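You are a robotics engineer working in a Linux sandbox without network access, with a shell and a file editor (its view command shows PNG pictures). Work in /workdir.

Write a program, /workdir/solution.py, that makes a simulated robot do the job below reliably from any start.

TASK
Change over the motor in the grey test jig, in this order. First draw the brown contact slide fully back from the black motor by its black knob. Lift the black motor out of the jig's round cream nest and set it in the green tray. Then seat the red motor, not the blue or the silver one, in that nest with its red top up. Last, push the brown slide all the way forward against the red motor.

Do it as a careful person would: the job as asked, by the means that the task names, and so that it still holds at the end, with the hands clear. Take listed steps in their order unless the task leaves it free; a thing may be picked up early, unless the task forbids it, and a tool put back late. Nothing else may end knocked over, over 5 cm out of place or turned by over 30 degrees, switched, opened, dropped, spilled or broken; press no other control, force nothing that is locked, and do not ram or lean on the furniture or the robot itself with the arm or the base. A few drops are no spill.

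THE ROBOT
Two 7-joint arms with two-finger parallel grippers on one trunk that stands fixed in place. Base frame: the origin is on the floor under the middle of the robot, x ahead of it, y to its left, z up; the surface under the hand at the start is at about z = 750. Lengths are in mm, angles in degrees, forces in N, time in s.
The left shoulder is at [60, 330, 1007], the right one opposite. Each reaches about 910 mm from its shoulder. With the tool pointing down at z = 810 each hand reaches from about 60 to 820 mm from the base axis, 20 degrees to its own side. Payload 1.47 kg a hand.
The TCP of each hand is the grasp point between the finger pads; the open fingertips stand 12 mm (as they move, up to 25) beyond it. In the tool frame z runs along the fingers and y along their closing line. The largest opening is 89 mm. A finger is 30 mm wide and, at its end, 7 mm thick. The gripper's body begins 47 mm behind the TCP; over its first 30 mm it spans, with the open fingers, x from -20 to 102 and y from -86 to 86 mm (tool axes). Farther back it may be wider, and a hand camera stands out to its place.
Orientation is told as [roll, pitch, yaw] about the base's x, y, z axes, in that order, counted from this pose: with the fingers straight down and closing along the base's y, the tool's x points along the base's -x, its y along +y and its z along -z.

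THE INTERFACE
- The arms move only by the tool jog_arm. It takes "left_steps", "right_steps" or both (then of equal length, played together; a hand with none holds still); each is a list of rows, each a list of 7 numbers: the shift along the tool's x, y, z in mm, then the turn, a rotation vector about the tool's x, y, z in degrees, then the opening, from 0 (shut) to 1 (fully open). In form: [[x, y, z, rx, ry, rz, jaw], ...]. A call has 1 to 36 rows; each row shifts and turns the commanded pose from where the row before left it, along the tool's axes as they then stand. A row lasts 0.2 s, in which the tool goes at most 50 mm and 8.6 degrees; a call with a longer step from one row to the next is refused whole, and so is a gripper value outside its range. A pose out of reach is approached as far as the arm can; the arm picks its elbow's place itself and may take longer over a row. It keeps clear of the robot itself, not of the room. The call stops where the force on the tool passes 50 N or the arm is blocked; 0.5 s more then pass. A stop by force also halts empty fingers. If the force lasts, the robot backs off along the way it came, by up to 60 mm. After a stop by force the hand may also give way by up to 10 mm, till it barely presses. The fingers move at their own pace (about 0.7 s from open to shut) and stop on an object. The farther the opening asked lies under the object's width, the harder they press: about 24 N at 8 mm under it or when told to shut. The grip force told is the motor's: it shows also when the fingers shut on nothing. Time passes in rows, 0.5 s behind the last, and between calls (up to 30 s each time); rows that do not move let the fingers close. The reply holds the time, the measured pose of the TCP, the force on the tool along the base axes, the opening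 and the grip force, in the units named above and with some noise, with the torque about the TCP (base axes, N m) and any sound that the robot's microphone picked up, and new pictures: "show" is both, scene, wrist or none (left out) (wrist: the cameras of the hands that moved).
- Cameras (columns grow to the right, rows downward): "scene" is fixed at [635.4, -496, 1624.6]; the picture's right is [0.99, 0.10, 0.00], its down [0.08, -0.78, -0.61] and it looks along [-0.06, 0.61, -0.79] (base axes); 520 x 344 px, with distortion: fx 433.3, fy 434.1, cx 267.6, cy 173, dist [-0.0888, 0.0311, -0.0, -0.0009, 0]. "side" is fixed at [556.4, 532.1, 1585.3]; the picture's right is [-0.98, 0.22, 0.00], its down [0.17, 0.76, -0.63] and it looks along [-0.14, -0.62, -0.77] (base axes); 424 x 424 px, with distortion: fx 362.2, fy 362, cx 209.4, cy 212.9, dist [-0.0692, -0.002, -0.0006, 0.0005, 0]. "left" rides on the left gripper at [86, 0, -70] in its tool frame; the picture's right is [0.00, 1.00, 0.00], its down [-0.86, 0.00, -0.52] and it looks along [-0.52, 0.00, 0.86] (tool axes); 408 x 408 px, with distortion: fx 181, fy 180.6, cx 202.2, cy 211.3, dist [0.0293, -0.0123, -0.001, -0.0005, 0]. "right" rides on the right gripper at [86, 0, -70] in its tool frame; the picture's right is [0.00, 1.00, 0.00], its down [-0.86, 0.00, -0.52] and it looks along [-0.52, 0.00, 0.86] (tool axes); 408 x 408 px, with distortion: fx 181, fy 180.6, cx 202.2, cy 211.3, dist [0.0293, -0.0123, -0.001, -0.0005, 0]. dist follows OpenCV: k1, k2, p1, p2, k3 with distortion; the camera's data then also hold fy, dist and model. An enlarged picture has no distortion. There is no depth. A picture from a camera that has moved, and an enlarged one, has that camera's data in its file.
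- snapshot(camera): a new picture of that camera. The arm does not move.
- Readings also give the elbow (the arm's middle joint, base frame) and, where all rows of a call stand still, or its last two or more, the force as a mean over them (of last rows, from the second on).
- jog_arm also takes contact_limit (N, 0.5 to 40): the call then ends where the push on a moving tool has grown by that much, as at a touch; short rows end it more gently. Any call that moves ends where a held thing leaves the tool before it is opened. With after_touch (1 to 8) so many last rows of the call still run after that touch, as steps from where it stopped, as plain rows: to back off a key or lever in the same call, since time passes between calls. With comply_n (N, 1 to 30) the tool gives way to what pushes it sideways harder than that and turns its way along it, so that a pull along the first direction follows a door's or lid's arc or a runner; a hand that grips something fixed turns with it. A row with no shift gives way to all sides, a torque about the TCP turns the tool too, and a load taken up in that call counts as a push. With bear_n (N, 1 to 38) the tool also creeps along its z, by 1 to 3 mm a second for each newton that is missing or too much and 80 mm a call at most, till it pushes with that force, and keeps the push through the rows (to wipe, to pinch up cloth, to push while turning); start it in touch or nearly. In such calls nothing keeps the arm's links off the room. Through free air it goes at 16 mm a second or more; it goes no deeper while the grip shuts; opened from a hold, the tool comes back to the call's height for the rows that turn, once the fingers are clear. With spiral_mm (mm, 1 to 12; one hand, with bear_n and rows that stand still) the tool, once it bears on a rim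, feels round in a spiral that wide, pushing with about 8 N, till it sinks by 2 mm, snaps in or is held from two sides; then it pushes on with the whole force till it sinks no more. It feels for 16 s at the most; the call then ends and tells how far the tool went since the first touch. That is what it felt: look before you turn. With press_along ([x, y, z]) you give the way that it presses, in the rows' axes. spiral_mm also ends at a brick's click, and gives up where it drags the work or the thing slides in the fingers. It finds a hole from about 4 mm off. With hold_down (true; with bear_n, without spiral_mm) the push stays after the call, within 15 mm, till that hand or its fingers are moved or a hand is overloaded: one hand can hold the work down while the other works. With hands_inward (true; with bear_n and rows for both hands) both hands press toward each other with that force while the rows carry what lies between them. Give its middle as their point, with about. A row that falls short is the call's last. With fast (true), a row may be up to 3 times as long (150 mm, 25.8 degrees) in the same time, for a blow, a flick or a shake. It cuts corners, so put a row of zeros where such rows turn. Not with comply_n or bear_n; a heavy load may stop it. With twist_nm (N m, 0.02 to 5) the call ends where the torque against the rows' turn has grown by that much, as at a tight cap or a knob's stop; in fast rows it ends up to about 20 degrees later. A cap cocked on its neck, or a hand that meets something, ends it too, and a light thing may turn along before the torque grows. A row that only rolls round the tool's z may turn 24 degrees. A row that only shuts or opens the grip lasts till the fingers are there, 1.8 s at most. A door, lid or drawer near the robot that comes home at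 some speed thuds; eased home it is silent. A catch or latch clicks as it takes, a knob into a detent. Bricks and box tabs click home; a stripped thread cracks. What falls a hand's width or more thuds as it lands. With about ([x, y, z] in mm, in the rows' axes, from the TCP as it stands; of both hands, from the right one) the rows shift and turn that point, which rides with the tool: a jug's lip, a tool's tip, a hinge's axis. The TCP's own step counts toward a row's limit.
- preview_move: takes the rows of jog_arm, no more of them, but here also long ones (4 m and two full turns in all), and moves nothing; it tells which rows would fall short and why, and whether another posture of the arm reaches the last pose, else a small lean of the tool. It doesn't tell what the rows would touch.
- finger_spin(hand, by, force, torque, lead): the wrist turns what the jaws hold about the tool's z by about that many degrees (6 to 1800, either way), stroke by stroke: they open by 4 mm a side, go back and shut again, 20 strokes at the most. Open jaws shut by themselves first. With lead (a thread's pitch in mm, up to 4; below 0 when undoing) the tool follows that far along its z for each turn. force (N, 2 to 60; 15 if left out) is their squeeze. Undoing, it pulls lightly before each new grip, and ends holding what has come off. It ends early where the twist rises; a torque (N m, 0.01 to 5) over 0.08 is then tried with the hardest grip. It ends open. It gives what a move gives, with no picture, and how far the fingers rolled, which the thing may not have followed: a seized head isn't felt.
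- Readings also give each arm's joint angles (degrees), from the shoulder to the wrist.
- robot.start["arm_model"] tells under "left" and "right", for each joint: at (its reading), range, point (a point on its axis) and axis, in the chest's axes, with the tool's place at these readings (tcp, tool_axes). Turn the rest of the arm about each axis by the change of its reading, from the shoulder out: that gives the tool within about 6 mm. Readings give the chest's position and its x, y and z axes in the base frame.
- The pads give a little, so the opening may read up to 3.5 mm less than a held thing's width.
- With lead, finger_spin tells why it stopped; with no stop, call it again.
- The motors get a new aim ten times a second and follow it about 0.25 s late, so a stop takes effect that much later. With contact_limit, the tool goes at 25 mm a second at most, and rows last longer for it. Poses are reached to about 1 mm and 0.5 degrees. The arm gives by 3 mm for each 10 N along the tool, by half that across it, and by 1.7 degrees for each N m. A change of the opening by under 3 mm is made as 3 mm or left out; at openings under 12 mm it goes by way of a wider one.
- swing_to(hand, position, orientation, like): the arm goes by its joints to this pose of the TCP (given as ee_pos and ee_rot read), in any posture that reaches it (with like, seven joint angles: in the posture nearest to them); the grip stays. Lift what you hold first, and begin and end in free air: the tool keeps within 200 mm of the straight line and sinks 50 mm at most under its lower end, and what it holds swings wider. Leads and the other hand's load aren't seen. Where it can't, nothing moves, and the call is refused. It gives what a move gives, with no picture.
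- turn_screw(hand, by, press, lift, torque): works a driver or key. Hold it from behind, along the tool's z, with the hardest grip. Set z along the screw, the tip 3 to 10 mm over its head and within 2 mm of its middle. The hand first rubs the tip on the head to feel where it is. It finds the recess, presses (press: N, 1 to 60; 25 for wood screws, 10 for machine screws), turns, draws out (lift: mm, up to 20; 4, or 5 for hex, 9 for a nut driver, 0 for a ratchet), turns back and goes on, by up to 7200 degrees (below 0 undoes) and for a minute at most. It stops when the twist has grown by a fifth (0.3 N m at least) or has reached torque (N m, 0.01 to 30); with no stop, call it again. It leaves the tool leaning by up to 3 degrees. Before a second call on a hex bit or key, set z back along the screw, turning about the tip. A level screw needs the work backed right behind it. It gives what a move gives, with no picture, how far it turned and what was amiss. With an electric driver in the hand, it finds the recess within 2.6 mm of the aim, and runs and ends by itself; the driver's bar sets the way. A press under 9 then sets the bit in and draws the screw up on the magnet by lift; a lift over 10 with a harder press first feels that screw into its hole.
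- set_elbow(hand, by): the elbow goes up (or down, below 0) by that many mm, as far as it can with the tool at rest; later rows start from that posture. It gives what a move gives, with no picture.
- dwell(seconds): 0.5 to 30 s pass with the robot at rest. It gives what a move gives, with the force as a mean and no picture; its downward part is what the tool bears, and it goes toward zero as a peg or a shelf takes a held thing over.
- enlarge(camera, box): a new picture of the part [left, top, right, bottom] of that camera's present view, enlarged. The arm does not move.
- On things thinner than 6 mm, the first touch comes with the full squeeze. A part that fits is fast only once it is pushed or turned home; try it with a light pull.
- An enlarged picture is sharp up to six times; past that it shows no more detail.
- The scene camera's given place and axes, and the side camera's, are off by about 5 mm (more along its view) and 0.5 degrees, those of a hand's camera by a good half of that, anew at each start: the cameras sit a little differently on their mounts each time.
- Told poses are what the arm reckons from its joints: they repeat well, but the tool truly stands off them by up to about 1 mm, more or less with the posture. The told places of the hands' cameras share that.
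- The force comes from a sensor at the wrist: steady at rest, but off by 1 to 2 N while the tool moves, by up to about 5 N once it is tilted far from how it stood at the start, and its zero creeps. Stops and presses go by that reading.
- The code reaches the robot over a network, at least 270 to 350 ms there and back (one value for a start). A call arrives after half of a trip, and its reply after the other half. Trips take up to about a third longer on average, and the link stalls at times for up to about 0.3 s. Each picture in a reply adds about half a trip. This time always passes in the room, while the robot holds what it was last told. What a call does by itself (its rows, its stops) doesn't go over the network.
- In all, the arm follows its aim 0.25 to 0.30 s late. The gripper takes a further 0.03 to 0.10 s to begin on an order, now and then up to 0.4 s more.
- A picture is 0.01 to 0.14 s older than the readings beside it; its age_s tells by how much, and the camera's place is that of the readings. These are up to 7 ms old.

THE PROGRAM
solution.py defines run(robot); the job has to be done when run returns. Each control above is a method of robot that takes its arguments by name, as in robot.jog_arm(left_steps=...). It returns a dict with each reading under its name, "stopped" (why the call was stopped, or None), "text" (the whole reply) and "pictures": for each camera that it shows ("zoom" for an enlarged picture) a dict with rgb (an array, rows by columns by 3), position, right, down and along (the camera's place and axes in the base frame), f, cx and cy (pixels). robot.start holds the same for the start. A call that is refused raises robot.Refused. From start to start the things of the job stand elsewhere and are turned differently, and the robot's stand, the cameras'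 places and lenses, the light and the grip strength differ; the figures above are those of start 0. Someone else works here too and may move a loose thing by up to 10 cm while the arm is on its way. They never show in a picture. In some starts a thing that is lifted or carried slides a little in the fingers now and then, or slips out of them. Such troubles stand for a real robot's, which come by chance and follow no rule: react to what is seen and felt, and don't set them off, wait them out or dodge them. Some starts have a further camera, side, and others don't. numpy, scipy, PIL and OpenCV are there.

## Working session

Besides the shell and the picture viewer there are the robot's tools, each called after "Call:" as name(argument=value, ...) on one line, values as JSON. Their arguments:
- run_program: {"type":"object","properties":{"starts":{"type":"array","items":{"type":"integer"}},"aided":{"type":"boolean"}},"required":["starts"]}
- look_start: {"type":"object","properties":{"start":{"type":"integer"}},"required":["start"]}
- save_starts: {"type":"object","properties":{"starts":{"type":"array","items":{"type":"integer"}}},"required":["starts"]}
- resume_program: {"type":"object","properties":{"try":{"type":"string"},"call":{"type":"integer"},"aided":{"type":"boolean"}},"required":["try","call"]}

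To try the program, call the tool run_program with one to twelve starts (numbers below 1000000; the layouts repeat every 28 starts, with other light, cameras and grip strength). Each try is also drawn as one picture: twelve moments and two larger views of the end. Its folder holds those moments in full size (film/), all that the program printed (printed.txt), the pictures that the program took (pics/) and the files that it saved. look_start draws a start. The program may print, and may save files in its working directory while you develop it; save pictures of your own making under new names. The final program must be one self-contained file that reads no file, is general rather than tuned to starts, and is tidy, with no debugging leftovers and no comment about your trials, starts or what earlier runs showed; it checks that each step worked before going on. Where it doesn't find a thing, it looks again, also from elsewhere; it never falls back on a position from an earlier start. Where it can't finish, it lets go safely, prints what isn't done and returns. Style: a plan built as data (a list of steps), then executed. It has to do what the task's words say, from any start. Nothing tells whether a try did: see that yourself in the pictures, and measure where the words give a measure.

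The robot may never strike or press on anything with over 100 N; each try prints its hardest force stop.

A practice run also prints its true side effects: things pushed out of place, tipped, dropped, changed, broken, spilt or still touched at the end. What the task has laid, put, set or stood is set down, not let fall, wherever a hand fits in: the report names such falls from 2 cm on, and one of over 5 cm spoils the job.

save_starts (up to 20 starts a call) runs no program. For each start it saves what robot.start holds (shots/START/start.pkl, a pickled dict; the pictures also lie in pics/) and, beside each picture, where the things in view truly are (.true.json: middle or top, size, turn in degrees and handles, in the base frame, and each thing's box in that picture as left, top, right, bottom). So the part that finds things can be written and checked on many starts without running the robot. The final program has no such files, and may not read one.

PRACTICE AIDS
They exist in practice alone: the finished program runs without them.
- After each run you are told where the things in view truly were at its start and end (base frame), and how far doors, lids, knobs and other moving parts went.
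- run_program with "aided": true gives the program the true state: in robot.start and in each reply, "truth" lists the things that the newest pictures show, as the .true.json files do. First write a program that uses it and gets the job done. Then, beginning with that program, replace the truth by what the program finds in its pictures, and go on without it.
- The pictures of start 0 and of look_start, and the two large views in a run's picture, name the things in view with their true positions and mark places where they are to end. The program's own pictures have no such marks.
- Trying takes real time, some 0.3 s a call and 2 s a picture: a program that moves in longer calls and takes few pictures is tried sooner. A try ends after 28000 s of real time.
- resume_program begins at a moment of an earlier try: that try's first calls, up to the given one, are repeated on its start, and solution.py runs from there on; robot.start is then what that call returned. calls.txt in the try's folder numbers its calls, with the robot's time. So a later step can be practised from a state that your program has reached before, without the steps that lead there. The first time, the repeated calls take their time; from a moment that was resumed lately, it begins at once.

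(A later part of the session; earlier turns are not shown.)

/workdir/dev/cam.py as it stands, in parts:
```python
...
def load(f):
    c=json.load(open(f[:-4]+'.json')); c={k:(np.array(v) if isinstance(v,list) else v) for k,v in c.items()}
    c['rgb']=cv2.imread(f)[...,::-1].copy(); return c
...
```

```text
truly, at the start (base frame, mm): run test jig contact slide middle [515.0, -80.0, 815.0], slid to 36.0 (shut 0.0, open 36.0); nutless brushless motor middle [496.0, -30.0, 802.0], turned -90.0 degrees; tested motor tray top [808.0, 78.0, 754.0], turned -37.0 degrees; nutless brushless motor middle [366.0, 135.0, 758.0], turned -96.0 degrees; run test jig nest top [515.0, -30.0, 797.0], turned -90.0 degrees; run test jig throttle dial middle [410.0, -190.0, 798.0], turned to 0.0 degrees (shut 0.0, open 150.0); motor rotor middle [385.0, 133.0, 774.0], turned to 0.0 degrees (shut 0.0, open 360.0); motor rotor middle [474.0, 129.0, 774.0], turned to 0.0 degrees (shut 0.0, open 360.0); motor rotor middle [515.0, -30.0, 817.0], turned to 0.0 degrees (shut 0.0, open 360.0); motor rotor middle [472.0, 192.0, 774.0], turned to 0.0 degrees (shut 0.0, open 360.0); untested motor tray middle [410.0, 162.0, 757.0], turned -90.0 degrees; nutless brushless motor middle [455.0, 127.0, 758.0], turned -85.0 degrees; nutless brushless motor middle [453.0, 192.0, 758.0], turned -91.0 degrees; spare test lead middle [717.0, -260.0, 1117.0], turned -90.0 degrees; spare test lead middle [717.0, -290.0, 1107.0], turned -90.0 degrees; spare test lead middle [717.0, -320.0, 1097.0], turned -90.0 degrees
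truly, at the end (base frame, mm): run test jig contact slide middle [515.0, -80.0, 815.0], slid to 36.0 (shut 0.0, open 36.0); nutless brushless motor middle [799.0, 63.0, 759.0], turned -23.0 degrees; tested motor tray top [808.0, 78.0, 754.0], turned -37.0 degrees; nutless brushless motor middle [496.0, -31.0, 802.0], turned -92.0 degrees; run test jig nest top [515.0, -30.0, 797.0], turned -90.0 degrees; motor rotor middle [472.0, 192.0, 774.0], turned to 0.0 degrees (shut 0.0, open 360.0); nutless brushless motor middle [453.0, 192.0, 758.0], turned -91.0 degrees; untested motor tray middle [410.0, 162.0, 757.0], turned -90.0 degrees; motor rotor middle [474.0, 129.0, 774.0], turned to -0.0 degrees (shut 0.0, open 360.0); nutless brushless motor middle [455.0, 127.0, 758.0], turned -84.0 degrees; motor tray pack middle [458.0, 400.0, 715.0], turned -90.0 degrees; clip lead middle [332.0, -397.0, 729.0]; clip lead middle [321.0, -382.0, 726.0]; run test jig throttle dial middle [410.0, -190.0, 798.0], turned to 0.0 degrees (shut 0.0, open 150.0); clip lead middle [312.0, -370.0, 725.0]; motor rotor middle [515.0, -31.0, 817.0], turned to -41.2 degrees (shut 0.0, open 360.0)
truly, parts that move: run test jig contact slide slides from 0 (shut) to 36 (open) mm: 36 at the start, -0 to 36 on the way, 36 at the end; run test jig throttle dial turns from 0 (shut) to 150 (open) degrees: 0 at the start, 0 to 0 on the way, 0 at the end; motor rotor turns from 0 (shut) to 360 (open) degrees: 0 at the start, -3 to 0 on the way, -3 at the end; motor rotor turns from 0 (shut) to 360 (open) degrees: 0 at the start, 0 to 0 on the way, -0 at the end; motor rotor turns from 0 (shut) to 360 (open) degrees: 0 at the start, 0 to 0 on the way, 0 at the end; motor rotor turns from 0 (shut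) to 360 (open) degrees: 0 at the start, 0 to 0 on the way, 0 at the end; motor rotor turns from 0 (shut) to 360 (open) degrees: 0.1 at the start, 0.1 to 0.1 on the way, 0.1 at the end; motor rotor turns from 0 (shut) to 360 (open) degrees: -0.3 at the start, -0.3 to -0.3 on the way, -0.3 at the end
Done: find the jig
Done: draw the slide back
  a move ended early: stopped in row 11 (left hand): the held thing left the tool; the commanded pose is now the measured one
Done: set the black motor in the green tray
  a move ended early: stopped in row 5 (left hand): the held thing left the tool; the commanded pose is now the measured one
  a move ended early: stopped in row 6 (left hand): the held thing left the tool; the commanded pose is now the measured one
Done: seat the red motor in the nest
Done: push the slide forward
Done: take the hands clear

start 15128: the program ran to its end; ended at 333 s after 139 calls; force stops 0; side effects: none; picture: runs/031_start15128/film.png
truly, at the start (base frame, mm): run test jig contact slide middle [615.0, -80.0, 815.0], slid to 36.0 (shut 0.0, open 36.0); nutless brushless motor middle [596.0, -30.0, 802.0], turned -90.0 degrees; tested motor tray top [858.0, 10.0, 754.0], turned -8.0 degrees; nutless brushless motor middle [466.0, 135.0, 758.0], turned -96.0 degrees; run test jig nest top [615.0, -30.0, 797.0], turned -90.0 degrees; motor rotor middle [485.0, 133.0, 774.0], turned to 0.0 degrees (shut 0.0, open 360.0); run test jig throttle dial middle [510.0, -190.0, 798.0], turned to 0.0 degrees (shut 0.0, open 150.0); untested motor tray middle [510.0, 162.0, 757.0], turned -90.0 degrees; motor rotor middle [572.0, 192.0, 774.0], turned to 0.0 degrees (shut 0.0, open 360.0); motor rotor middle [574.0, 129.0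, 774.0], turned to 0.0 degrees (shut 0.0, open 360.0); nutless brushless motor middle [553.0, 192.0, 758.0], turned -91.0 degrees; nutless brushless motor middle [555.0, 127.0, 758.0], turned -85.0 degrees; motor rotor middle [615.0, -30.0, 817.0], turned to 0.0 degrees (shut 0.0, open 360.0); motor tray pack middle [558.0, 400.0, 715.0], turned -90.0 degrees; spare test lead middle [817.0, -260.0, 1117.0], turned -90.0 degrees; clip lead middle [412.0, -370.0, 725.0]
truly, at the end (base frame, mm): run test jig contact slide middle [615.0, -80.0, 815.0], slid to 36.0 (shut 0.0, open 36.0); nutless brushless motor middle [845.0, 21.0, 759.0], turned -71.0 degrees; tested motor tray top [858.0, 10.0, 754.0], turned -8.0 degrees; nutless brushless motor middle [596.0, -30.0, 802.0], turned -89.0 degrees; run test jig nest top [615.0, -30.0, 797.0], turned -90.0 degrees; untested motor tray middle [510.0, 162.0, 757.0], turned -90.0 degrees; motor rotor middle [572.0, 192.0, 774.0], turned to -0.0 degrees (shut 0.0, open 360.0); nutless brushless motor middle [553.0, 192.0, 758.0], turned -91.0 degrees; motor rotor middle [574.0, 129.0, 774.0], turned to -0.0 degrees (shut 0.0, open 360.0); nutless brushless motor middle [555.0, 127.0, 758.0], turned -85.0 degrees; motor tray pack middle [558.0, 400.0, 715.0], turned -90.0 degrees; clip lead middle [412.0, -370.0, 725.0]; clip lead middle [421.0, -382.0, 726.0]; clip lead middle [432.0, -397.0, 729.0]; run test jig throttle dial middle [510.0, -190.0, 798.0], turned to 0.0 degrees (shut 0.0, open 150.0); motor rotor middle [615.0, -30.0, 817.0], turned to 1.3 degrees (shut 0.0, open 360.0)
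truly, parts that move: run test jig contact slide slides from 0 (shut) to 36 (open) mm: 36 at the start, -0 to 36 on the way, 36 at the end; motor rotor turns from 0 (shut) to 360 (open) degrees: 0 at the start, 0 to 0 on the way, 0 at the end; run test jig throttle dial turns from 0 (shut) to 150 (open) degrees: 0 at the start, 0 to 0 on the way, 0 at the end; motor rotor turns from 0 (shut) to 360 (open) degrees: 0 at the start, 0 to 0 on the way, -0 at the end; motor rotor turns from 0 (shut) to 360 (open) degrees: 0 at the start, 0 to 0 on the way, -0 at the end; motor rotor turns from 0 (shut) to 360 (open) degrees: 0 at the start, 0 to 1.4 on the way, 1.3 at the end; motor rotor turns from 0 (shut) to 360 (open) degrees: 0 at the start, 0 to 0 on the way, 0 at the end; motor rotor turns from 0 (shut) to 360 (open) degrees: 0.1 at the start, 0.1 to 0.1 on the way, 0.1 at the end
Done: find the jig
Done: draw the slide back
Done: set the black motor in the green tray
  a move ended early: stopped in row 4 (left hand): the held thing left the tool; the commanded pose is now the measured one
  a move ended early: stopped in row 18 (left hand): the held thing left the tool; the commanded pose is now the measured one
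Done: seat the red motor in the nest
Done: push the slide forward
Done: take the hands clear

start 16252: the program ran to its end; ended at 255 s after 106 calls; force stops 0; side effects: none; picture: runs/031_start16252/film.png
truly, at the start (base frame, mm): run test jig contact slide middle [565.0, -80.0, 815.0], slid to 36.0 (shut 0.0, open 36.0); nutless brushless motor middle [546.0, -30.0, 802.0], turned -90.0 degrees; tested motor tray top [873.0, 67.0, 754.0], turned -40.0 degrees; nutless brushless motor middle [416.0, 135.0, 758.0], turned -96.0 degrees; run test jig nest top [565.0, -30.0, 797.0], turned -90.0 degrees; motor rotor middle [435.0, 133.0, 774.0], turned to 0.0 degrees (shut 0.0, open 360.0); motor rotor middle [522.0, 192.0, 774.0], turned to 0.0 degrees (shut 0.0, open 360.0); untested motor tray middle [460.0, 162.0, 757.0], turned -90.0 degrees; run test jig throttle dial middle [460.0, -190.0, 798.0], turned to 0.0 degrees (shut 0.0, open 150.0); motor rotor middle [524.0, 129.0, 774.0], turned to 0.0 degrees (shut 0.0, open 360.0); nutless brushless motor middle [503.0, 192.0, 758.0], turned -91.0 degrees; nutless brushless motor middle [505.0, 127.0, 758.0], turned -85.0 degrees; motor rotor middle [565.0, -30.0, 817.0], turned to 0.0 degrees (shut 0.0, open 360.0); motor tray pack middle [508.0, 400.0, 715.0], turned -90.0 degrees; spare test lead middle [767.0, -260.0, 1117.0], turned -90.0 degrees; spare test lead middle [767.0, -290.0, 1107.0], turned -90.0 degrees
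truly, at the end (base frame, mm): run test jig contact slide middle [565.0, -80.0, 815.0], slid to 36.0 (shut 0.0, open 36.0); nutless brushless motor middle [852.0, 61.0, 759.0], turned -70.0 degrees; tested motor tray top [873.0, 67.0, 754.0], turned -40.0 degrees; nutless brushless motor middle [547.0, -30.0, 802.0], turned -91.0 degrees; run test jig nest top [565.0, -30.0, 797.0], turned -90.0 degrees; motor rotor middle [522.0, 192.0, 774.0], turned to 0.0 degrees (shut 0.0, open 360.0); untested motor tray middle [460.0, 162.0, 757.0], turned -90.0 degrees; nutless brushless motor middle [503.0, 192.0, 758.0], turned -91.0 degrees; motor rotor middle [524.0, 129.0, 774.0], turned to 0.0 degrees (shut 0.0, open 360.0); nutless brushless motor middle [505.0, 127.0, 758.0], turned -85.0 degrees; motor tray pack middle [508.0, 400.0, 715.0], turned -90.0 degrees; clip lead middle [382.0, -397.0, 729.0]; clip lead middle [371.0, -382.0, 726.0]; clip lead middle [362.0, -370.0, 725.0]; run test jig throttle dial middle [460.0, -190.0, 798.0], turned to 0.0 degrees (shut 0.0, open 150.0); motor rotor middle [566.0, -30.0, 817.0], turned to 0.1 degrees (shut 0.0, open 360.0)
truly, parts that move: run test jig contact slide slides from 0 (shut) to 36 (open) mm: 36 at the start, -0 to 36 on the way, 36 at the end; motor rotor turns from 0 (shut) to 360 (open) degrees: 0 at the start, 0 to 0 on the way, 0 at the end; motor rotor turns from 0 (shut) to 360 (open) degrees: 0 at the start, 0 to 0 on the way, 0 at the end; run test jig throttle dial turns from 0 (shut) to 150 (open) degrees: 0 at the start, 0 to 0 on the way, 0 at the end; motor rotor turns from 0 (shut) to 360 (open) degrees: 0 at the start, 0 to 0 on the way, 0 at the end; motor rotor turns from 0 (shut) to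 360 (open) degrees: 0 at the start, 0 to 0 on the way, 0 at the end; motor rotor turns from 0 (shut) to 360 (open) degrees: 0 at the start, 0 to 0 on the way, 0 at the end; motor rotor turns from 0 (shut) to 360 (open) degrees: 0 at the start, 0 to 0 on the way, 0 at the end
Done: find the jig
Done: draw the slide back
Done: set the black motor in the green tray
Done: seat the red motor in the nest
Done: push the slide forward
Done: take the hands clear

start 17093: the program ran to its end; ended at 312 s after 125 calls; force stops 0; side effects: test motor tipped; picture: runs/031_start17093/film.png
truly, at the start (base frame, mm): run test jig contact slide middle [615.0, -80.0, 815.0], slid to 36.0 (shut 0.0, open 36.0); nutless brushless motor middle [596.0, -30.0, 802.0], turned -90.0 degrees; tested motor tray top [874.0, 25.0, 754.0], turned -107.0 degrees; nutless brushless motor middle [466.0, 135.0, 758.0], turned -96.0 degrees; run test jig nest top [615.0, -30.0, 797.0], turned -90.0 degrees; run test jig throttle dial middle [510.0, -190.0, 798.0], turned to 0.0 degrees (shut 0.0, open 150.0); motor rotor middle [485.0, 133.0, 774.0], turned to 0.0 degrees (shut 0.0, open 360.0); untested motor tray middle [510.0, 162.0, 757.0], turned -90.0 degrees; motor rotor middle [574.0, 129.0, 774.0], turned to 0.0 degrees (shut 0.0, open 360.0); motor rotor middle [572.0, 192.0, 774.0], turned to 0.0 degrees (shut 0.0, open 360.0); nutless brushless motor middle [555.0, 127.0, 758.0], turned -85.0 degrees; nutless brushless motor middle [553.0, 192.0, 758.0], turned -91.0 degrees; motor rotor middle [615.0, -30.0, 817.0], turned to 0.0 degrees (shut 0.0, open 360.0); clip lead middle [412.0, -370.0, 725.0]; clip lead middle [421.0, -382.0, 726.0]; clip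 lead middle [432.0, -397.0, 729.0]
truly, at the end (base frame, mm): run test jig contact slide middle [615.0, -116.0, 815.0], slid to -0.0 (shut 0.0, open 36.0); nutless brushless motor middle [859.0, 84.0, 768.0], turned 67.0 degrees; tested motor tray top [874.0, 25.0, 754.0], turned -107.0 degrees; nutless brushless motor middle [466.0, 135.0, 758.0], turned -96.0 degrees; run test jig nest top [615.0, -30.0, 797.0], turned -90.0 degrees; motor rotor middle [485.0, 133.0, 774.0], turned to 0.0 degrees (shut 0.0, open 360.0); untested motor tray middle [510.0, 162.0, 757.0], turned -90.0 degrees; motor rotor middle [572.0, 192.0, 774.0], turned to 0.0 degrees (shut 0.0, open 360.0); nutless brushless motor middle [553.0, 192.0, 758.0], turned -91.0 degrees; motor rotor middle [574.0, 129.0, 774.0], turned to 0.0 degrees (shut 0.0, open 360.0); nutless brushless motor middle [555.0, 127.0, 758.0], turned -85.0 degrees; motor tray pack middle [558.0, 400.0, 715.0], turned -90.0 degrees; clip lead middle [412.0, -370.0, 725.0]; clip lead middle [421.0, -382.0, 726.0]; clip lead middle [432.0, -397.0, 729.0]; run test jig throttle dial middle [510.0, -190.0, 798.0], turned to 0.0 degrees (shut 0.0, open 150.0)
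truly, parts that move: run test jig contact slide slides from 0 (shut) to 36 (open) mm: 36 at the start, -0 to 36 on the way, -0 at the end; run test jig throttle dial turns from 0 (shut) to 150 (open) degrees: 0 at the start, 0 to 0 on the way, 0 at the end; motor rotor turns from 0 (shut) to 360 (open) degrees: 0 at the start, 0 to 0 on the way, 0 at the end; motor rotor turns from 0 (shut) to 360 (open) degrees: 0 at the start, 0 to 0 on the way, 0 at the end; motor rotor turns from 0 (shut) to 360 (open) degrees: 0 at the start, 0 to 0 on the way, 0 at the end; motor rotor turns from 0 (shut) to 360 (open) degrees: 0 at the start, 0 to 0 on the way, 0 at the end; motor rotor turns from 0 (shut) to 360 (open) degrees: 0.2 at the start, 0.2 to 0.2 on the way, 0.2 at the end; motor rotor turns from 0 (shut) to 360 (open) degrees: -13.3 at the start, -13.3 to -13.3 on the way, -13.3 at the end
Done: find the jig
Done: draw the slide back
  the black motor does not stand upright in the green tray
  the hand cannot get at the black motor and its place
  the hand cannot get at the black motor and its place
  the hand cannot get at the black motor and its place
  the hand cannot get at the black motor and its place
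  the hand cannot get at the black motor and its place
  the hand cannot get at the black motor and its place
  the hand cannot get at the black motor and its place
  the black motor does not stand upright in the green tray
Not done: set the black motor in the green tray; seat the red motor in the nest; push the slide forward; take the hands clear

start 18214: the program ran to its end; ended at 246 s after 104 calls; force stops 0; side effects: none; picture: runs/031_start18214/film.png
truly, at the start (base frame, mm): run test jig contact slide middle [515.0, -80.0, 815.0], slid to 36.0 (shut 0.0, open 36.0); nutless brushless motor middle [496.0, -30.0, 802.0], turned -90.0 degrees; tested motor tray top [807.0, 90.0, 754.0], turned 106.0 degrees; nutless brushless motor middle [366.0, 135.0, 758.0], turned -96.0 degrees; run test jig nest top [515.0, -30.0, 797.0], turned -90.0 degrees; run test jig throttle dial middle [410.0, -190.0, 798.0], turned to 0.0 degrees (shut 0.0, open 150.0); motor rotor middle [515.0, -30.0, 817.0], turned to 0.0 degrees (shut 0.0, open 360.0); motor rotor middle [385.0, 133.0, 774.0], turned to 0.0 degrees (shut 0.0, open 360.0); spare test lead middle [717.0, -260.0, 1117.0], turned -90.0 degrees; spare test lead middle [717.0, -290.0, 1107.0], turned -90.0 degrees; spare test lead middle [717.0, -320.0, 1097.0], turned -90.0 degrees; motor rotor middle [474.0, 129.0, 774.0], turned to 0.0 degrees (shut 0.0, open 360.0); motor rotor middle [472.0, 192.0, 774.0], turned to 0.0 degrees (shut 0.0, open 360.0); untested motor tray middle [410.0, 162.0, 757.0], turned -90.0 degrees; spare test lead middle [717.0, -350.0, 1087.0], turned -90.0 degrees; nutless brushless motor middle [455.0, 127.0, 758.0], turned -85.0 degrees
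truly, at the end (base frame, mm): run test jig contact slide middle [515.0, -80.0, 815.0], slid to 36.0 (shut 0.0, open 36.0); nutless brushless motor middle [789.0, 86.0, 759.0], turned -76.0 degrees; tested motor tray top [807.0, 90.0, 754.0], turned 106.0 degrees; nutless brushless motor middle [497.0, -30.0, 802.0], turned -90.0 degrees; run test jig nest top [515.0, -30.0, 797.0], turned -90.0 degrees; motor rotor middle [472.0, 192.0, 774.0], turned to -0.0 degrees (shut 0.0, open 360.0); nutless brushless motor middle [453.0, 192.0, 758.0], turned -91.0 degrees; untested motor tray middle [410.0, 162.0, 757.0], turned -90.0 degrees; motor rotor middle [474.0, 129.0, 774.0], turned to -0.0 degrees (shut 0.0, open 360.0); nutless brushless motor middle [455.0, 127.0, 758.0], turned -85.0 degrees; motor tray pack middle [458.0, 400.0, 715.0], turned -90.0 degrees; clip lead middle [332.0, -397.0, 729.0]; clip lead middle [321.0, -382.0, 726.0]; run test jig throttle dial middle [410.0, -190.0, 798.0], turned to 0.0 degrees (shut 0.0, open 150.0); clip lead middle [312.0, -370.0, 725.0]; motor rotor middle [516.0, -30.0, 817.0], turned to 0.2 degrees (shut 0.0, open 360.0)
truly, parts that move: run test jig contact slide slides from 0 (shut) to 36 (open) mm: 36 at the start, -0 to 36 on the way, 36 at the end; run test jig throttle dial turns from 0 (shut) to 150 (open) degrees: 0 at the start, 0 to 0 on the way, 0 at the end; motor rotor turns from 0 (shut) to 360 (open) degrees: 0 at the start, 0 to 0 on the way, -0 at the end; motor rotor turns from 0 (shut) to 360 (open) degrees: 0 at the start, 0 to 0 on the way, 0 at the end; motor rotor turns from 0 (shut) to 360 (open) degrees: 0 at the start, 0 to 0 on the way, -0 at the end; motor rotor turns from 0 (shut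) to 360 (open) degrees: 0 at the start, 0 to 0 on the way, -0 at the end; motor rotor turns from 0 (shut) to 360 (open) degrees: -0 at the start, -0 to -0 on the way, -0 at the end; motor rotor turns from 0 (shut) to 360 (open) degrees: -0 at the start, -0 to -0 on the way, -0 at the end
Done: find the jig
Done: draw the slide back
Done: set the black motor in the green tray
Done: seat the red motor in the nest
Done: push the slide forward
Done: take the hands clear

start 19335: the program ran to its end; ended at 252 s after 106 calls; force stops 0; side effects: none; picture: runs/031_start19335/film.png
truly, at the start (base frame, mm): run test jig contact slide middle [565.0, -80.0, 815.0], slid to 36.0 (shut 0.0, open 36.0); nutless brushless motor middle [546.0, -30.0, 802.0], turned -90.0 degrees; tested motor tray top [855.0, 29.0, 754.0], turned 142.0 degrees; nutless brushless motor middle [416.0, 135.0, 758.0], turned -96.0 degrees; run test jig nest top [565.0, -30.0, 797.0], turned -90.0 degrees; run test jig throttle dial middle [460.0, -190.0, 798.0], turned to 0.0 degrees (shut 0.0, open 150.0); motor rotor middle [565.0, -30.0, 817.0], turned to 0.0 degrees (shut 0.0, open 360.0); motor rotor middle [435.0, 133.0, 774.0], turned to 0.0 degrees (shut 0.0, open 360.0); motor rotor middle [522.0, 192.0, 774.0], turned to 0.0 degrees (shut 0.0, open 360.0); motor rotor middle [524.0, 129.0, 774.0], turned to 0.0 degrees (shut 0.0, open 360.0); untested motor tray middle [460.0, 162.0, 757.0], turned -90.0 degrees; nutless brushless motor middle [503.0, 192.0, 758.0], turned -91.0 degrees; nutless brushless motor middle [505.0, 127.0, 758.0], turned -85.0 degrees; clip lead middle [362.0, -370.0, 725.0]; clip lead middle [371.0, -382.0, 726.0]; clip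 lead middle [382.0, -397.0, 729.0]
truly, at the end (base frame, mm): run test jig contact slide middle [565.0, -80.0, 815.0], slid to 36.0 (shut 0.0, open 36.0); nutless brushless motor middle [837.0, 24.0, 759.0], turned -69.0 degrees; tested motor tray top [855.0, 29.0, 754.0], turned 142.0 degrees; nutless brushless motor middle [547.0, -31.0, 802.0], turned -88.0 degrees; run test jig nest top [565.0, -30.0, 797.0], turned -90.0 degrees; motor rotor middle [522.0, 192.0, 774.0], turned to -0.0 degrees (shut 0.0, open 360.0); untested motor tray middle [460.0, 162.0, 757.0], turned -90.0 degrees; nutless brushless motor middle [503.0, 192.0, 758.0], turned -91.0 degrees; motor rotor middle [524.0, 129.0, 774.0], turned to -0.0 degrees (shut 0.0, open 360.0); nutless brushless motor middle [505.0, 127.0, 758.0], turned -85.0 degrees; motor tray pack middle [508.0, 400.0, 715.0], turned -90.0 degrees; clip lead middle [382.0, -397.0, 729.0]; clip lead middle [371.0, -382.0, 726.0]; clip lead middle [362.0, -370.0, 725.0]; run test jig throttle dial middle [460.0, -190.0, 798.0], turned to 0.0 degrees (shut 0.0, open 150.0); motor rotor middle [566.0, -31.0, 817.0], turned to -1.3 degrees (shut 0.0, open 360.0)
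truly, parts that move: run test jig contact slide slides from 0 (shut) to 36 (open) mm: 36 at the start, -0 to 36 on the way, 36 at the end; run test jig throttle dial turns from 0 (shut) to 150 (open) degrees: 0 at the start, 0 to 0 on the way, 0 at the end; motor rotor turns from 0 (shut) to 360 (open) degrees: 0 at the start, 0 to 0.1 on the way, 0.1 at the end; motor rotor turns from 0 (shut) to 360 (open) degrees: 0 at the start, 0 to 0 on the way, 0 at the end; motor rotor turns from 0 (shut) to 360 (open) degrees: 0 at the start, 0 to 0 on the way, -0 at the end; motor rotor turns from 0 (shut) to 360 (open) degrees: 0 at the start, 0 to 0 on the way, -0 at the end; motor rotor turns from 0 (shut) to 360 (open) degrees: 0.1 at the start, 0.1 to 0.1 on the way, 0.1 at the end; motor rotor turns from 0 (shut) to 360 (open) degrees: 0.1 at the start, 0.1 to 0.1 on the way, 0.1 at the end
Done: find the jig
Done: draw the slide back
Done: set the black motor in the green tray
Done: seat the red motor in the nest
Done: push the slide forward
Done: take the hands clear

start 20176: the program ran to its end; ended at 246 s after 107 calls; force stops 0; side effects: none; picture: runs/031_start20176/film.png
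truly, at the start (base frame, mm): run test jig contact slide middle [615.0, -80.0, 815.0], slid to 36.0 (shut 0.0, open 36.0); nutless brushless motor middle [596.0, -30.0, 802.0], turned -90.0 degrees; tested motor tray top [865.0, 116.0, 754.0], turned -89.0 degrees; nutless brushless motor middle [466.0, 135.0, 758.0], turned -96.0 degrees; run test jig nest top [615.0, -30.0, 797.0], turned -90.0 degrees; run test jig throttle dial middle [510.0, -190.0, 798.0], turned to 0.0 degrees (shut 0.0, open 150.0); motor rotor middle [615.0, -30.0, 817.0], turned to 0.0 degrees (shut 0.0, open 360.0); motor rotor middle [485.0, 133.0, 774.0], turned to 0.0 degrees (shut 0.0, open 360.0); untested motor tray middle [510.0, 162.0, 757.0], turned -90.0 degrees; motor rotor middle [572.0, 192.0, 774.0], turned to 0.0 degrees (shut 0.0, open 360.0); motor rotor middle [574.0, 129.0, 774.0], turned to 0.0 degrees (shut 0.0, open 360.0); nutless brushless motor middle [553.0, 192.0, 758.0], turned -91.0 degrees; nutless brushless motor middle [555.0, 127.0, 758.0], turned -85.0 degrees; clip lead middle [412.0, -370.0, 725.0]; clip lead middle [421.0, -382.0, 726.0]; clip lead middle [432.0, -397.0, 729.0]
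truly, at the end (base frame, mm): run test jig contact slide middle [615.0, -80.0, 815.0], slid to 36.0 (shut 0.0, open 36.0); nutless brushless motor middle [844.0, 111.0, 759.0], turned -75.0 degrees; tested motor tray top [865.0, 116.0, 754.0], turned -89.0 degrees; nutless brushless motor middle [597.0, -30.0, 802.0], turned -88.0 degrees; run test jig nest top [615.0, -30.0, 797.0], turned -90.0 degrees; untested motor tray middle [510.0, 162.0, 757.0], turned -90.0 degrees; motor rotor middle [572.0, 192.0, 774.0], turned to -0.0 degrees (shut 0.0, open 360.0); nutless brushless motor middle [553.0, 192.0, 758.0], turned -91.0 degrees; motor rotor middle [574.0, 129.0, 774.0], turned to -0.0 degrees (shut 0.0, open 360.0); nutless brushless motor middle [555.0, 127.0, 758.0], turned -85.0 degrees; motor tray pack middle [558.0, 400.0, 715.0], turned -90.0 degrees; clip lead middle [412.0, -370.0, 725.0]; clip lead middle [421.0, -382.0, 726.0]; clip lead middle [432.0, -397.0, 729.0]; run test jig throttle dial middle [510.0, -190.0, 798.0], turned to 0.0 degrees (shut 0.0, open 150.0); motor rotor middle [615.0, -29.0, 817.0], turned to 0.7 degrees (shut 0.0, open 360.0)
truly, parts that move: run test jig contact slide slides from 0 (shut) to 36 (open) mm: 36 at the start, -0 to 36 on the way, 36 at the end; run test jig throttle dial turns from 0 (shut) to 150 (open) degrees: 0 at the start, 0 to 0 on the way, 0 at the end; motor rotor turns from 0 (shut) to 360 (open) degrees: 0 at the start, 0 to 0.1 on the way, 0.1 at the end; motor rotor turns from 0 (shut) to 360 (open) degrees: 0 at the start, 0 to 0 on the way, 0 at the end; motor rotor turns from 0 (shut) to 360 (open) degrees: 0 at the start, 0 to 0 on the way, -0 at the end; motor rotor turns from 0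 (shut) to 360 (open) degrees: 0 at the start, 0 to 0 on the way, -0 at the end; motor rotor turns from 0 (shut) to 360 (open) degrees: 0.1 at the start, 0.1 to 0.1 on the way, 0.1 at the end; motor rotor turns from 0 (shut) to 360 (open) degrees: -0.3 at the start, -0.3 to -0.3 on the way, -0.3 at the end
Done: find the jig
Done: draw the slide back
Done: set the black motor in the green tray
Done: seat the red motor in the nest
Done: push the slide forward
Done: take the hands clear

start 21298: the program ran to its end; ended at 239 s after 108 calls; force stops 0; side effects: none; picture: runs/031_start21298/film.png
truly, at the start (base frame, mm): run test jig contact slide middle [615.0, -80.0, 815.0], slid to 36.0 (shut 0.0, open 36.0); nutless brushless motor middle [596.0, -30.0, 802.0], turned -90.0 degrees; tested motor tray top [841.0, -31.0, 754.0], turned -58.0 degrees; nutless brushless motor middle [466.0, 135.0, 758.0], turned -96.0 degrees; run test jig nest top [615.0, -30.0, 797.0], turned -90.0 degrees; run test jig throttle dial middle [510.0, -190.0, 798.0], turned to 0.0 degrees (shut 0.0, open 150.0); motor rotor middle [615.0, -30.0, 817.0], turned to 0.0 degrees (shut 0.0, open 360.0); motor rotor middle [485.0, 133.0, 774.0], turned to 0.0 degrees (shut 0.0, open 360.0); untested motor tray middle [510.0, 162.0, 757.0], turned -90.0 degrees; clip lead middle [412.0, -370.0, 725.0]; motor rotor middle [574.0, 129.0, 774.0], turned to 0.0 degrees (shut 0.0, open 360.0); clip lead middle [421.0, -382.0, 726.0]; motor rotor middle [572.0, 192.0, 774.0], turned to 0.0 degrees (shut 0.0, open 360.0); clip lead middle [432.0, -397.0, 729.0]; nutless brushless motor middle [555.0, 127.0, 758.0], turned -85.0 degrees; nutless brushless motor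 middle [553.0, 192.0, 758.0], turned -91.0 degrees
truly, at the end (base frame, mm): run test jig contact slide middle [615.0, -80.0, 815.0], slid to 36.0 (shut 0.0, open 36.0); nutless brushless motor middle [838.0, -46.0, 759.0], turned -16.0 degrees; tested motor tray top [841.0, -31.0, 754.0], turned -58.0 degrees; nutless brushless motor middle [597.0, -30.0, 802.0], turned -92.0 degrees; run test jig nest top [615.0, -30.0, 797.0], turned -90.0 degrees; untested motor tray middle [510.0, 162.0, 757.0], turned -90.0 degrees; motor rotor middle [572.0, 192.0, 774.0], turned to -0.0 degrees (shut 0.0, open 360.0); nutless brushless motor middle [553.0, 192.0, 758.0], turned -91.0 degrees; motor rotor middle [574.0, 129.0, 774.0], turned to 0.0 degrees (shut 0.0, open 360.0); nutless brushless motor middle [555.0, 127.0, 758.0], turned -85.0 degrees; motor tray pack middle [558.0, 400.0, 715.0], turned -90.0 degrees; clip lead middle [412.0, -370.0, 725.0]; clip lead middle [421.0, -382.0, 726.0]; clip lead middle [432.0, -397.0, 729.0]; run test jig throttle dial middle [510.0, -190.0, 798.0], turned to 0.0 degrees (shut 0.0, open 150.0); motor rotor middle [616.0, -31.0, 817.0], turned to 0.4 degrees (shut 0.0, open 360.0)
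truly, parts that move: run test jig contact slide slides from 0 (shut) to 36 (open) mm: 36 at the start, -0 to 36 on the way, 36 at the end; run test jig throttle dial turns from 0 (shut) to 150 (open) degrees: 0 at the start, 0 to 0 on the way, 0 at the end; motor rotor turns from 0 (shut) to 360 (open) degrees: 0 at the start, 0 to 0 on the way, 0 at the end; motor rotor turns from 0 (shut) to 360 (open) degrees: 0 at the start, 0 to 0 on the way, 0 at the end; motor rotor turns from 0 (shut) to 360 (open) degrees: 0 at the start, 0 to 0 on the way, 0 at the end; motor rotor turns from 0 (shut) to 360 (open) degrees: 0 at the start, 0 to 0 on the way, -0 at the end; motor rotor turns from 0 (shut) to 360 (open) degrees: 0.3 at the start, 0.3 to 0.3 on the way, 0.3 at the end; motor rotor turns from 0 (shut) to 360 (open) degrees: 0.2 at the start, 0.2 to 0.2 on the way, 0.2 at the end
Done: find the jig
Done: draw the slide back
Done: set the black motor in the green tray
Done: seat the red motor in the nest
Done: push the slide forward
Done: take the hands clear

start 22139: the program ran to its end; ended at 252 s after 110 calls; force stops 0; side effects: none; picture: runs/031_start22139/film.png
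truly, at the start (base frame, mm): run test jig contact slide middle [565.0, -80.0, 815.0], slid to 36.0 (shut 0.0, open 36.0); nutless brushless motor middle [546.0, -30.0, 802.0], turned -90.0 degrees; tested motor tray top [815.0, 72.0, 754.0], turned 98.0 degrees; nutless brushless motor middle [416.0, 135.0, 758.0], turned -96.0 degrees; run test jig nest top [565.0, -30.0, 797.0], turned -90.0 degrees; motor rotor middle [435.0, 133.0, 774.0], turned to 0.0 degrees (shut 0.0, open 360.0); motor rotor middle [524.0, 129.0, 774.0], turned to 0.0 degrees (shut 0.0, open 360.0); motor rotor middle [522.0, 192.0, 774.0], turned to 0.0 degrees (shut 0.0, open 360.0); untested motor tray middle [460.0, 162.0, 757.0], turned -90.0 degrees; nutless brushless motor middle [505.0, 127.0, 758.0], turned -85.0 degrees; nutless brushless motor middle [503.0, 192.0, 758.0], turned -91.0 degrees; motor rotor middle [565.0, -30.0, 817.0], turned to 0.0 degrees (shut 0.0, open 360.0); run test jig throttle dial middle [460.0, -190.0, 798.0], turned to 0.0 degrees (shut 0.0, open 150.0); motor tray pack middle [508.0, 400.0, 715.0], turned -90.0 degrees; clip lead middle [362.0, -370.0, 725.0]; spare test lead middle [767.0, -260.0, 1117.0], turned -90.0 degrees
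truly, at the end (base frame, mm): run test jig contact slide middle [565.0, -80.0, 815.0], slid to 36.0 (shut 0.0, open 36.0); nutless brushless motor middle [794.0, 65.0, 759.0], turned -66.0 degrees; tested motor tray top [815.0, 72.0, 754.0], turned 98.0 degrees; nutless brushless motor middle [546.0, -30.0, 802.0], turned -90.0 degrees; run test jig nest top [565.0, -30.0, 797.0], turned -90.0 degrees; motor rotor middle [522.0, 192.0, 774.0], turned to -0.0 degrees (shut 0.0, open 360.0); untested motor tray middle [460.0, 162.0, 757.0], turned -90.0 degrees; nutless brushless motor middle [503.0, 192.0, 758.0], turned -91.0 degrees; motor rotor middle [524.0, 129.0, 774.0], turned to 0.0 degrees (shut 0.0, open 360.0); nutless brushless motor middle [505.0, 127.0, 758.0], turned -85.0 degrees; motor tray pack middle [508.0, 400.0, 715.0], turned -90.0 degrees; clip lead middle [382.0, -397.0, 729.0]; clip lead middle [371.0, -382.0, 726.0]; clip lead middle [362.0, -370.0, 725.0]; run test jig throttle dial middle [460.0, -190.0, 798.0], turned to 0.0 degrees (shut 0.0, open 150.0); motor rotor middle [565.0, -30.0, 817.0], turned to 1.8 degrees (shut 0.0, open 360.0)
truly, parts that move: run test jig contact slide slides from 0 (shut) to 36 (open) mm: 36 at the start, -0 to 36 on the way, 36 at the end; motor rotor turns from 0 (shut) to 360 (open) degrees: 0 at the start, 0 to 0 on the way, 0 at the end; motor rotor turns from 0 (shut) to 360 (open) degrees: 0 at the start, 0 to 0 on the way, 0 at the end; motor rotor turns from 0 (shut) to 360 (open) degrees: 0 at the start, 0 to 0 on the way, -0 at the end; motor rotor turns from 0 (shut) to 360 (open) degrees: 0 at the start, 0 to 1.8 on the way, 1.8 at the end; run test jig throttle dial turns from 0 (shut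) to 150 (open) degrees: 0 at the start, 0 to 0 on the way, 0 at the end; motor rotor turns from 0 (shut) to 360 (open) degrees: 0.2 at the start, 0.2 to 0.2 on the way, 0.2 at the end; motor rotor turns from 0 (shut) to 360 (open) degrees: 0.1 at the start, 0.1 to 0.1 on the way, 0.1 at the end
Done: find the jig
Done: draw the slide back
Done: set the black motor in the green tray
Done: seat the red motor in the nest
Done: push the slide forward
Done: take the hands clear
```

View /workdir/runs/031_start17093/film.png

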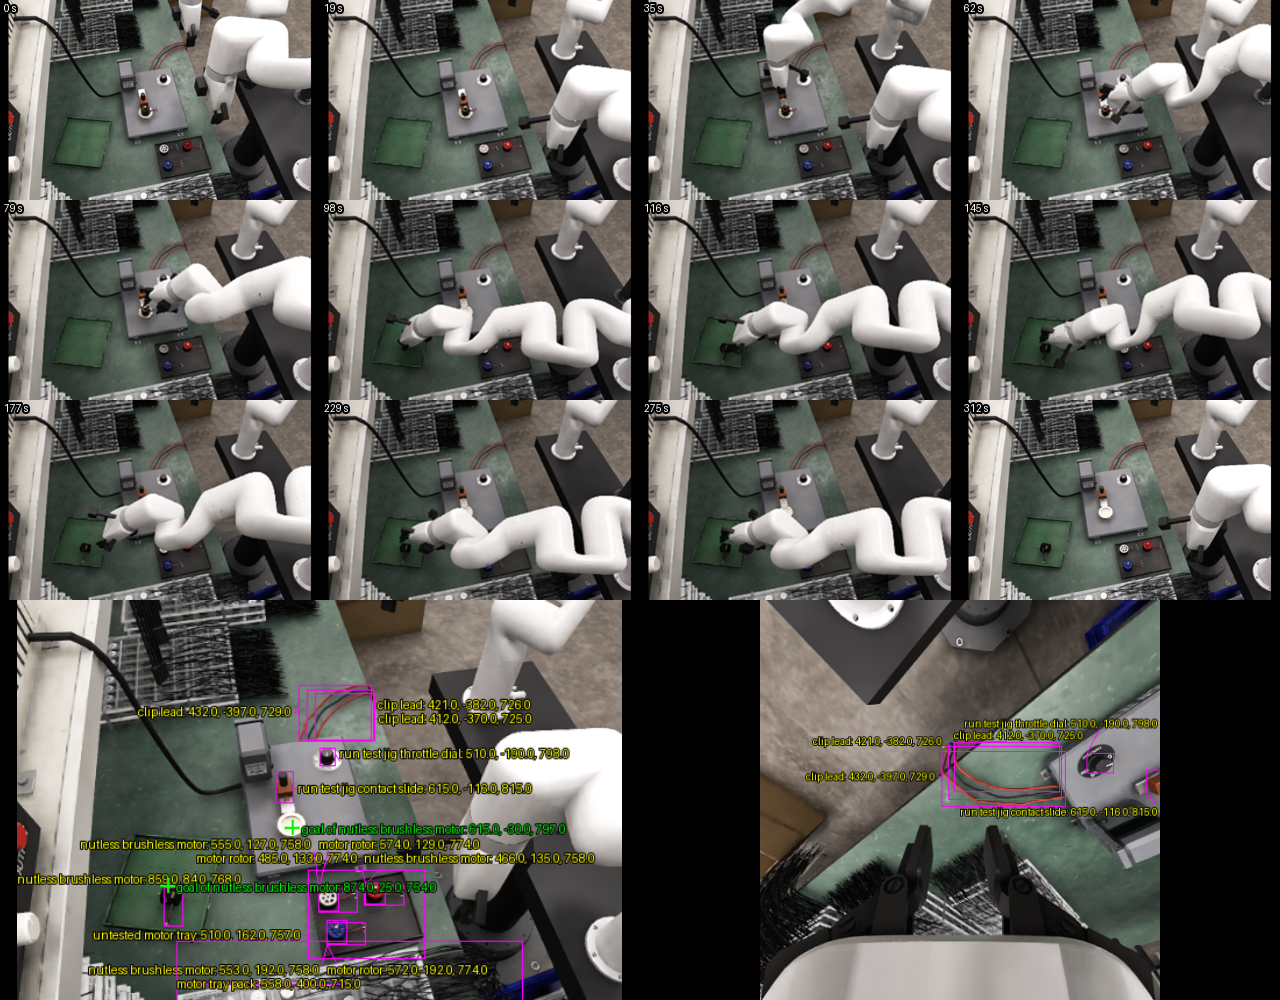

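```bash
cd /workdir && cp solution.py dev/solution_v5_11of12.py && cp -r src dev/src_v5 && ls runs/031_start17093 runs/031_start17093/pics | head -70; sed -n 40,90p runs/031_start17093/calls.txt | cut -c1-200
```

```text
runs/031_start17093:
calls.txt
film
film.png
pics
printed.txt
solution.py

runs/031_start17093/pics:
000_left.json
000_left.png
000_right.json
000_right.png
000_scene.json
000_scene.png
000_side.json
000_side.png
003_left.json
003_left.png
006_zoom.json
006_zoom.png
009_zoom.json
009_zoom.png
011_zoom.json
011_zoom.png
031_zoom.json
031_zoom.png
034_zoom.json
034_zoom.png
036_left.json
036_left.png
039_zoom.json
039_zoom.png
043_zoom.json
043_zoom.png
045_zoom.json
045_zoom.png
053_zoom.json
053_zoom.png
060_left.json
060_left.png
069_zoom.json
069_zoom.png
072_zoom.json
072_zoom.png
074_zoom.json
074_zoom.png
077_left.json
077_left.png
079_left.json
079_left.png
082_zoom.json
082_zoom.png
084_zoom.json
084_zoom.png
087_zoom.json
087_zoom.png
092_left.json
092_left.png
094_zoom.json
094_zoom.png
097_zoom.json
097_zoom.png
099_zoom.json
099_zoom.png
102_left.json
102_left.png
104_zoom.json
104_zoom.png
107_zoom.json
40 88.9 s jog_arm
41 90.4 s jog_arm
42 92.2 s jog_arm
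43 97.9 s jog_arm
44 98.2 s snapshot
45 99.8 s jog_arm
46 102.5 s jog_arm
47 103.7 s jog_arm
48 105.8 s jog_arm
49 110.1 s jog_arm
50 111.5 s jog_arm
51 111.8 s enlarge
52 116.4 s jog_arm
53 116.7 s enlarge
54 121.4 s jog_arm
55 121.7 s enlarge
56 128.0 s jog_arm
57 128.3 s snapshot
58 130.2 s jog_arm
59 130.6 s snapshot
60 135.3 s jog_arm
61 135.6 s enlarge
62 140.2 s jog_arm
63 140.5 s enlarge
64 145.2 s jog_arm
65 145.5 s enlarge
66 148.8 s preview_move
67 149.2 s preview_move
68 153.7 s jog_arm
69 154.0 s snapshot
70 158.6 s jog_arm
71 158.9 s enlarge
72 163.6 s jog_arm
73 163.9 s enlarge
74 168.5 s jog_arm
75 168.8 s enlarge
76 177.2 s jog_arm
77 177.5 s snapshot
78 182.1 s jog_arm
79 182.4 s enlarge
80 187.1 s jog_arm
81 187.3 s enlarge
82 192.0 s jog_arm
83 192.3 s enlarge
84 200.6 s jog_arm
85 200.9 s snapshot
86 205.4 s jog_arm
87 205.8 s enlarge
88 210.4 s jog_arm
89 210.7 s enlarge
90 215.3 s jog_arm
```

```bash
cd /workdir && python - <<'E'
from PIL import Image
import glob
d='runs/031_start17093/pics/'
o=sorted(glob.glob('runs/031_start20176/pics/*_left.png'))
print(o)
fs=[d+'053_zoom.png',d+'060_left.png',o[3],d+'069_zoom.png',d+'072_zoom.png',d+'074_zoom.png']
W=Image.new('RGB',(1500,1000))
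for i,f in enumerate(fs):
    im=Image.open(f)
    if 'left' in f: im=im.crop((104,60,304,260))
    W.paste(im.resize((500,500),Image.LANCZOS),(i%3*500,i//3*500))
W.save('pics/m17093.png')
E
```

```text
['runs/031_start20176/pics/000_left.png', 'runs/031_start20176/pics/004_left.png', 'runs/031_start20176/pics/036_left.png', 'runs/031_start20176/pics/060_left.png', 'runs/031_start20176/pics/078_left.png', 'runs/031_start20176/pics/080_left.png', 'runs/031_start20176/pics/083_left.png']
```

View /workdir/pics/m17093.png

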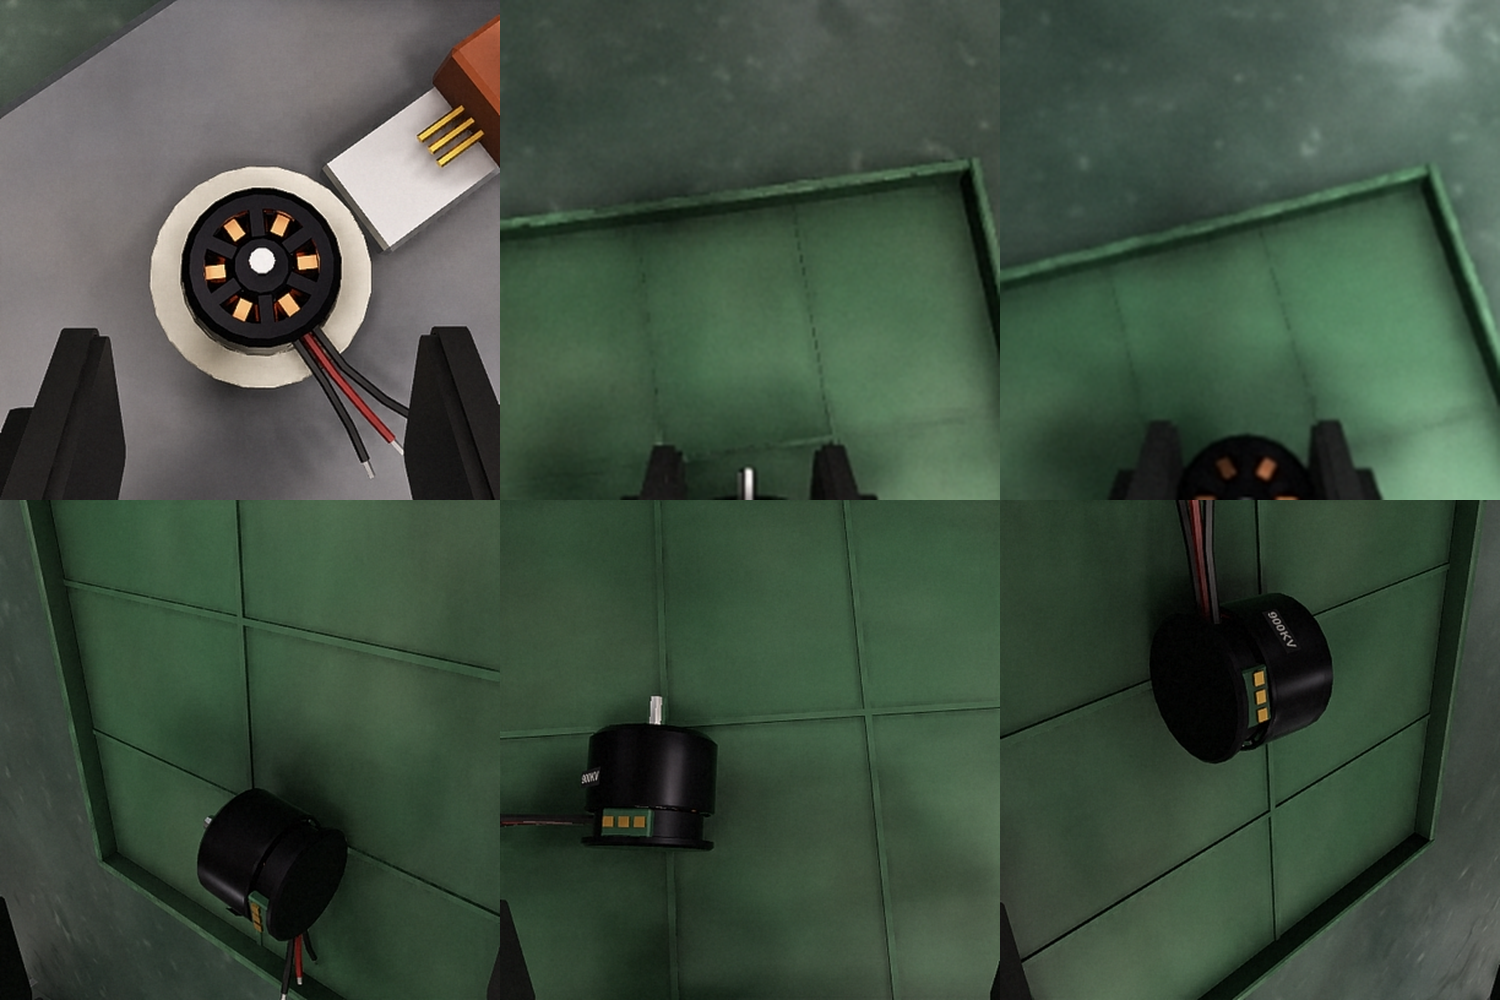

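```bash
cd /workdir && python - <<'E'
from PIL import Image
import glob,json
import numpy as np
W=Image.new('RGB',(1600,1200)); i=0
for r in sorted(glob.glob('runs/031_*')):
    o=sorted(glob.glob(r+'/pics/*_left.png'))
    # the snapshot with the lowest camera = over the tray
    zs=[json.load(open(f[:-3]+'json')) for f in o]
    k=int(np.argmin([z['position'][2] if 'position' in z else 9999 for z in zs]))
    print(r,o[k],zs[k].get('position'))
    W.paste(Image.open(o[k]).crop((124,200,284,360)).resize((400,400),Image.LANCZOS),(i%4*400,i//4*400)); i+=1
W.save('pics/inhand.png')
E
ls dev; grep -l fit_held -r dev | head
```

```text
runs/031_start11200 runs/031_start11200/pics/058_left.png [762.3, -11.0, 919.0]
runs/031_start12043 runs/031_start12043/pics/060_left.png [821.2, 87.3, 918.6]
runs/031_start13164 runs/031_start13164/pics/062_left.png [895.3, 85.0, 919.4]
runs/031_start14005 runs/031_start14005/pics/116_left.png [780.3, 85.3, 922.5]
runs/031_start15128 runs/031_start15128/pics/060_left.png [873.8, 23.6, 920.6]
runs/031_start16252 runs/031_start16252/pics/060_left.png [882.2, 62.8, 920.8]
runs/031_start17093 runs/031_start17093/pics/060_left.png [869.8, 25.0, 918.2]
runs/031_start18214 runs/031_start18214/pics/060_left.png [818.1, 84.6, 918.3]
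runs/031_start19335 runs/031_start19335/pics/060_left.png [865.9, 25.4, 919.3]
runs/031_start20176 runs/031_start20176/pics/060_left.png [874.9, 110.9, 919.6]
runs/031_start21298 runs/031_start21298/pics/061_left.png [853.0, -35.1, 919.8]
runs/031_start22139 runs/031_start22139/pics/060_left.png [824.4, 68.9, 919.6]
base.py
cam.py
dry.py
dry2.py
e1.py
e2.py
e3.py
ed.py
ev.py
ev2.py
h1.py
h2.py
h3.py
h4.py
ik.py
jj.py
jm.py
lib.py
m.png
m2.png
mont.py
p1.py
p10.py
p11.py
p12.py
p13.py
p14.py
p15.py
p16.py
p17.py
p18.py
p19.py
p2.py
p20.py
p21.py
p3.py
p30.py
p31.py
p32.py
p33.py
p34.py
p4.py
p40.py
p41.py
p5.py
p6.py
p7.py
p8.py
p9.py
solution_v3_10of10.py
solution_v5_11of12.py
src_v1
src_v2
src_v3
src_v4
src_v5
summ.py
summ2.py
t1.py
t2.py
t3.py
tr.py
trace.py
truthlog.py
v1.py
v2.py
v3.py
dev/p9.py
dev/p6.py
dev/p8.py
dev/p4.py
dev/p2.py
dev/tr.py
dev/src_v1/c_find.py
dev/src_v1/e_job.py
```

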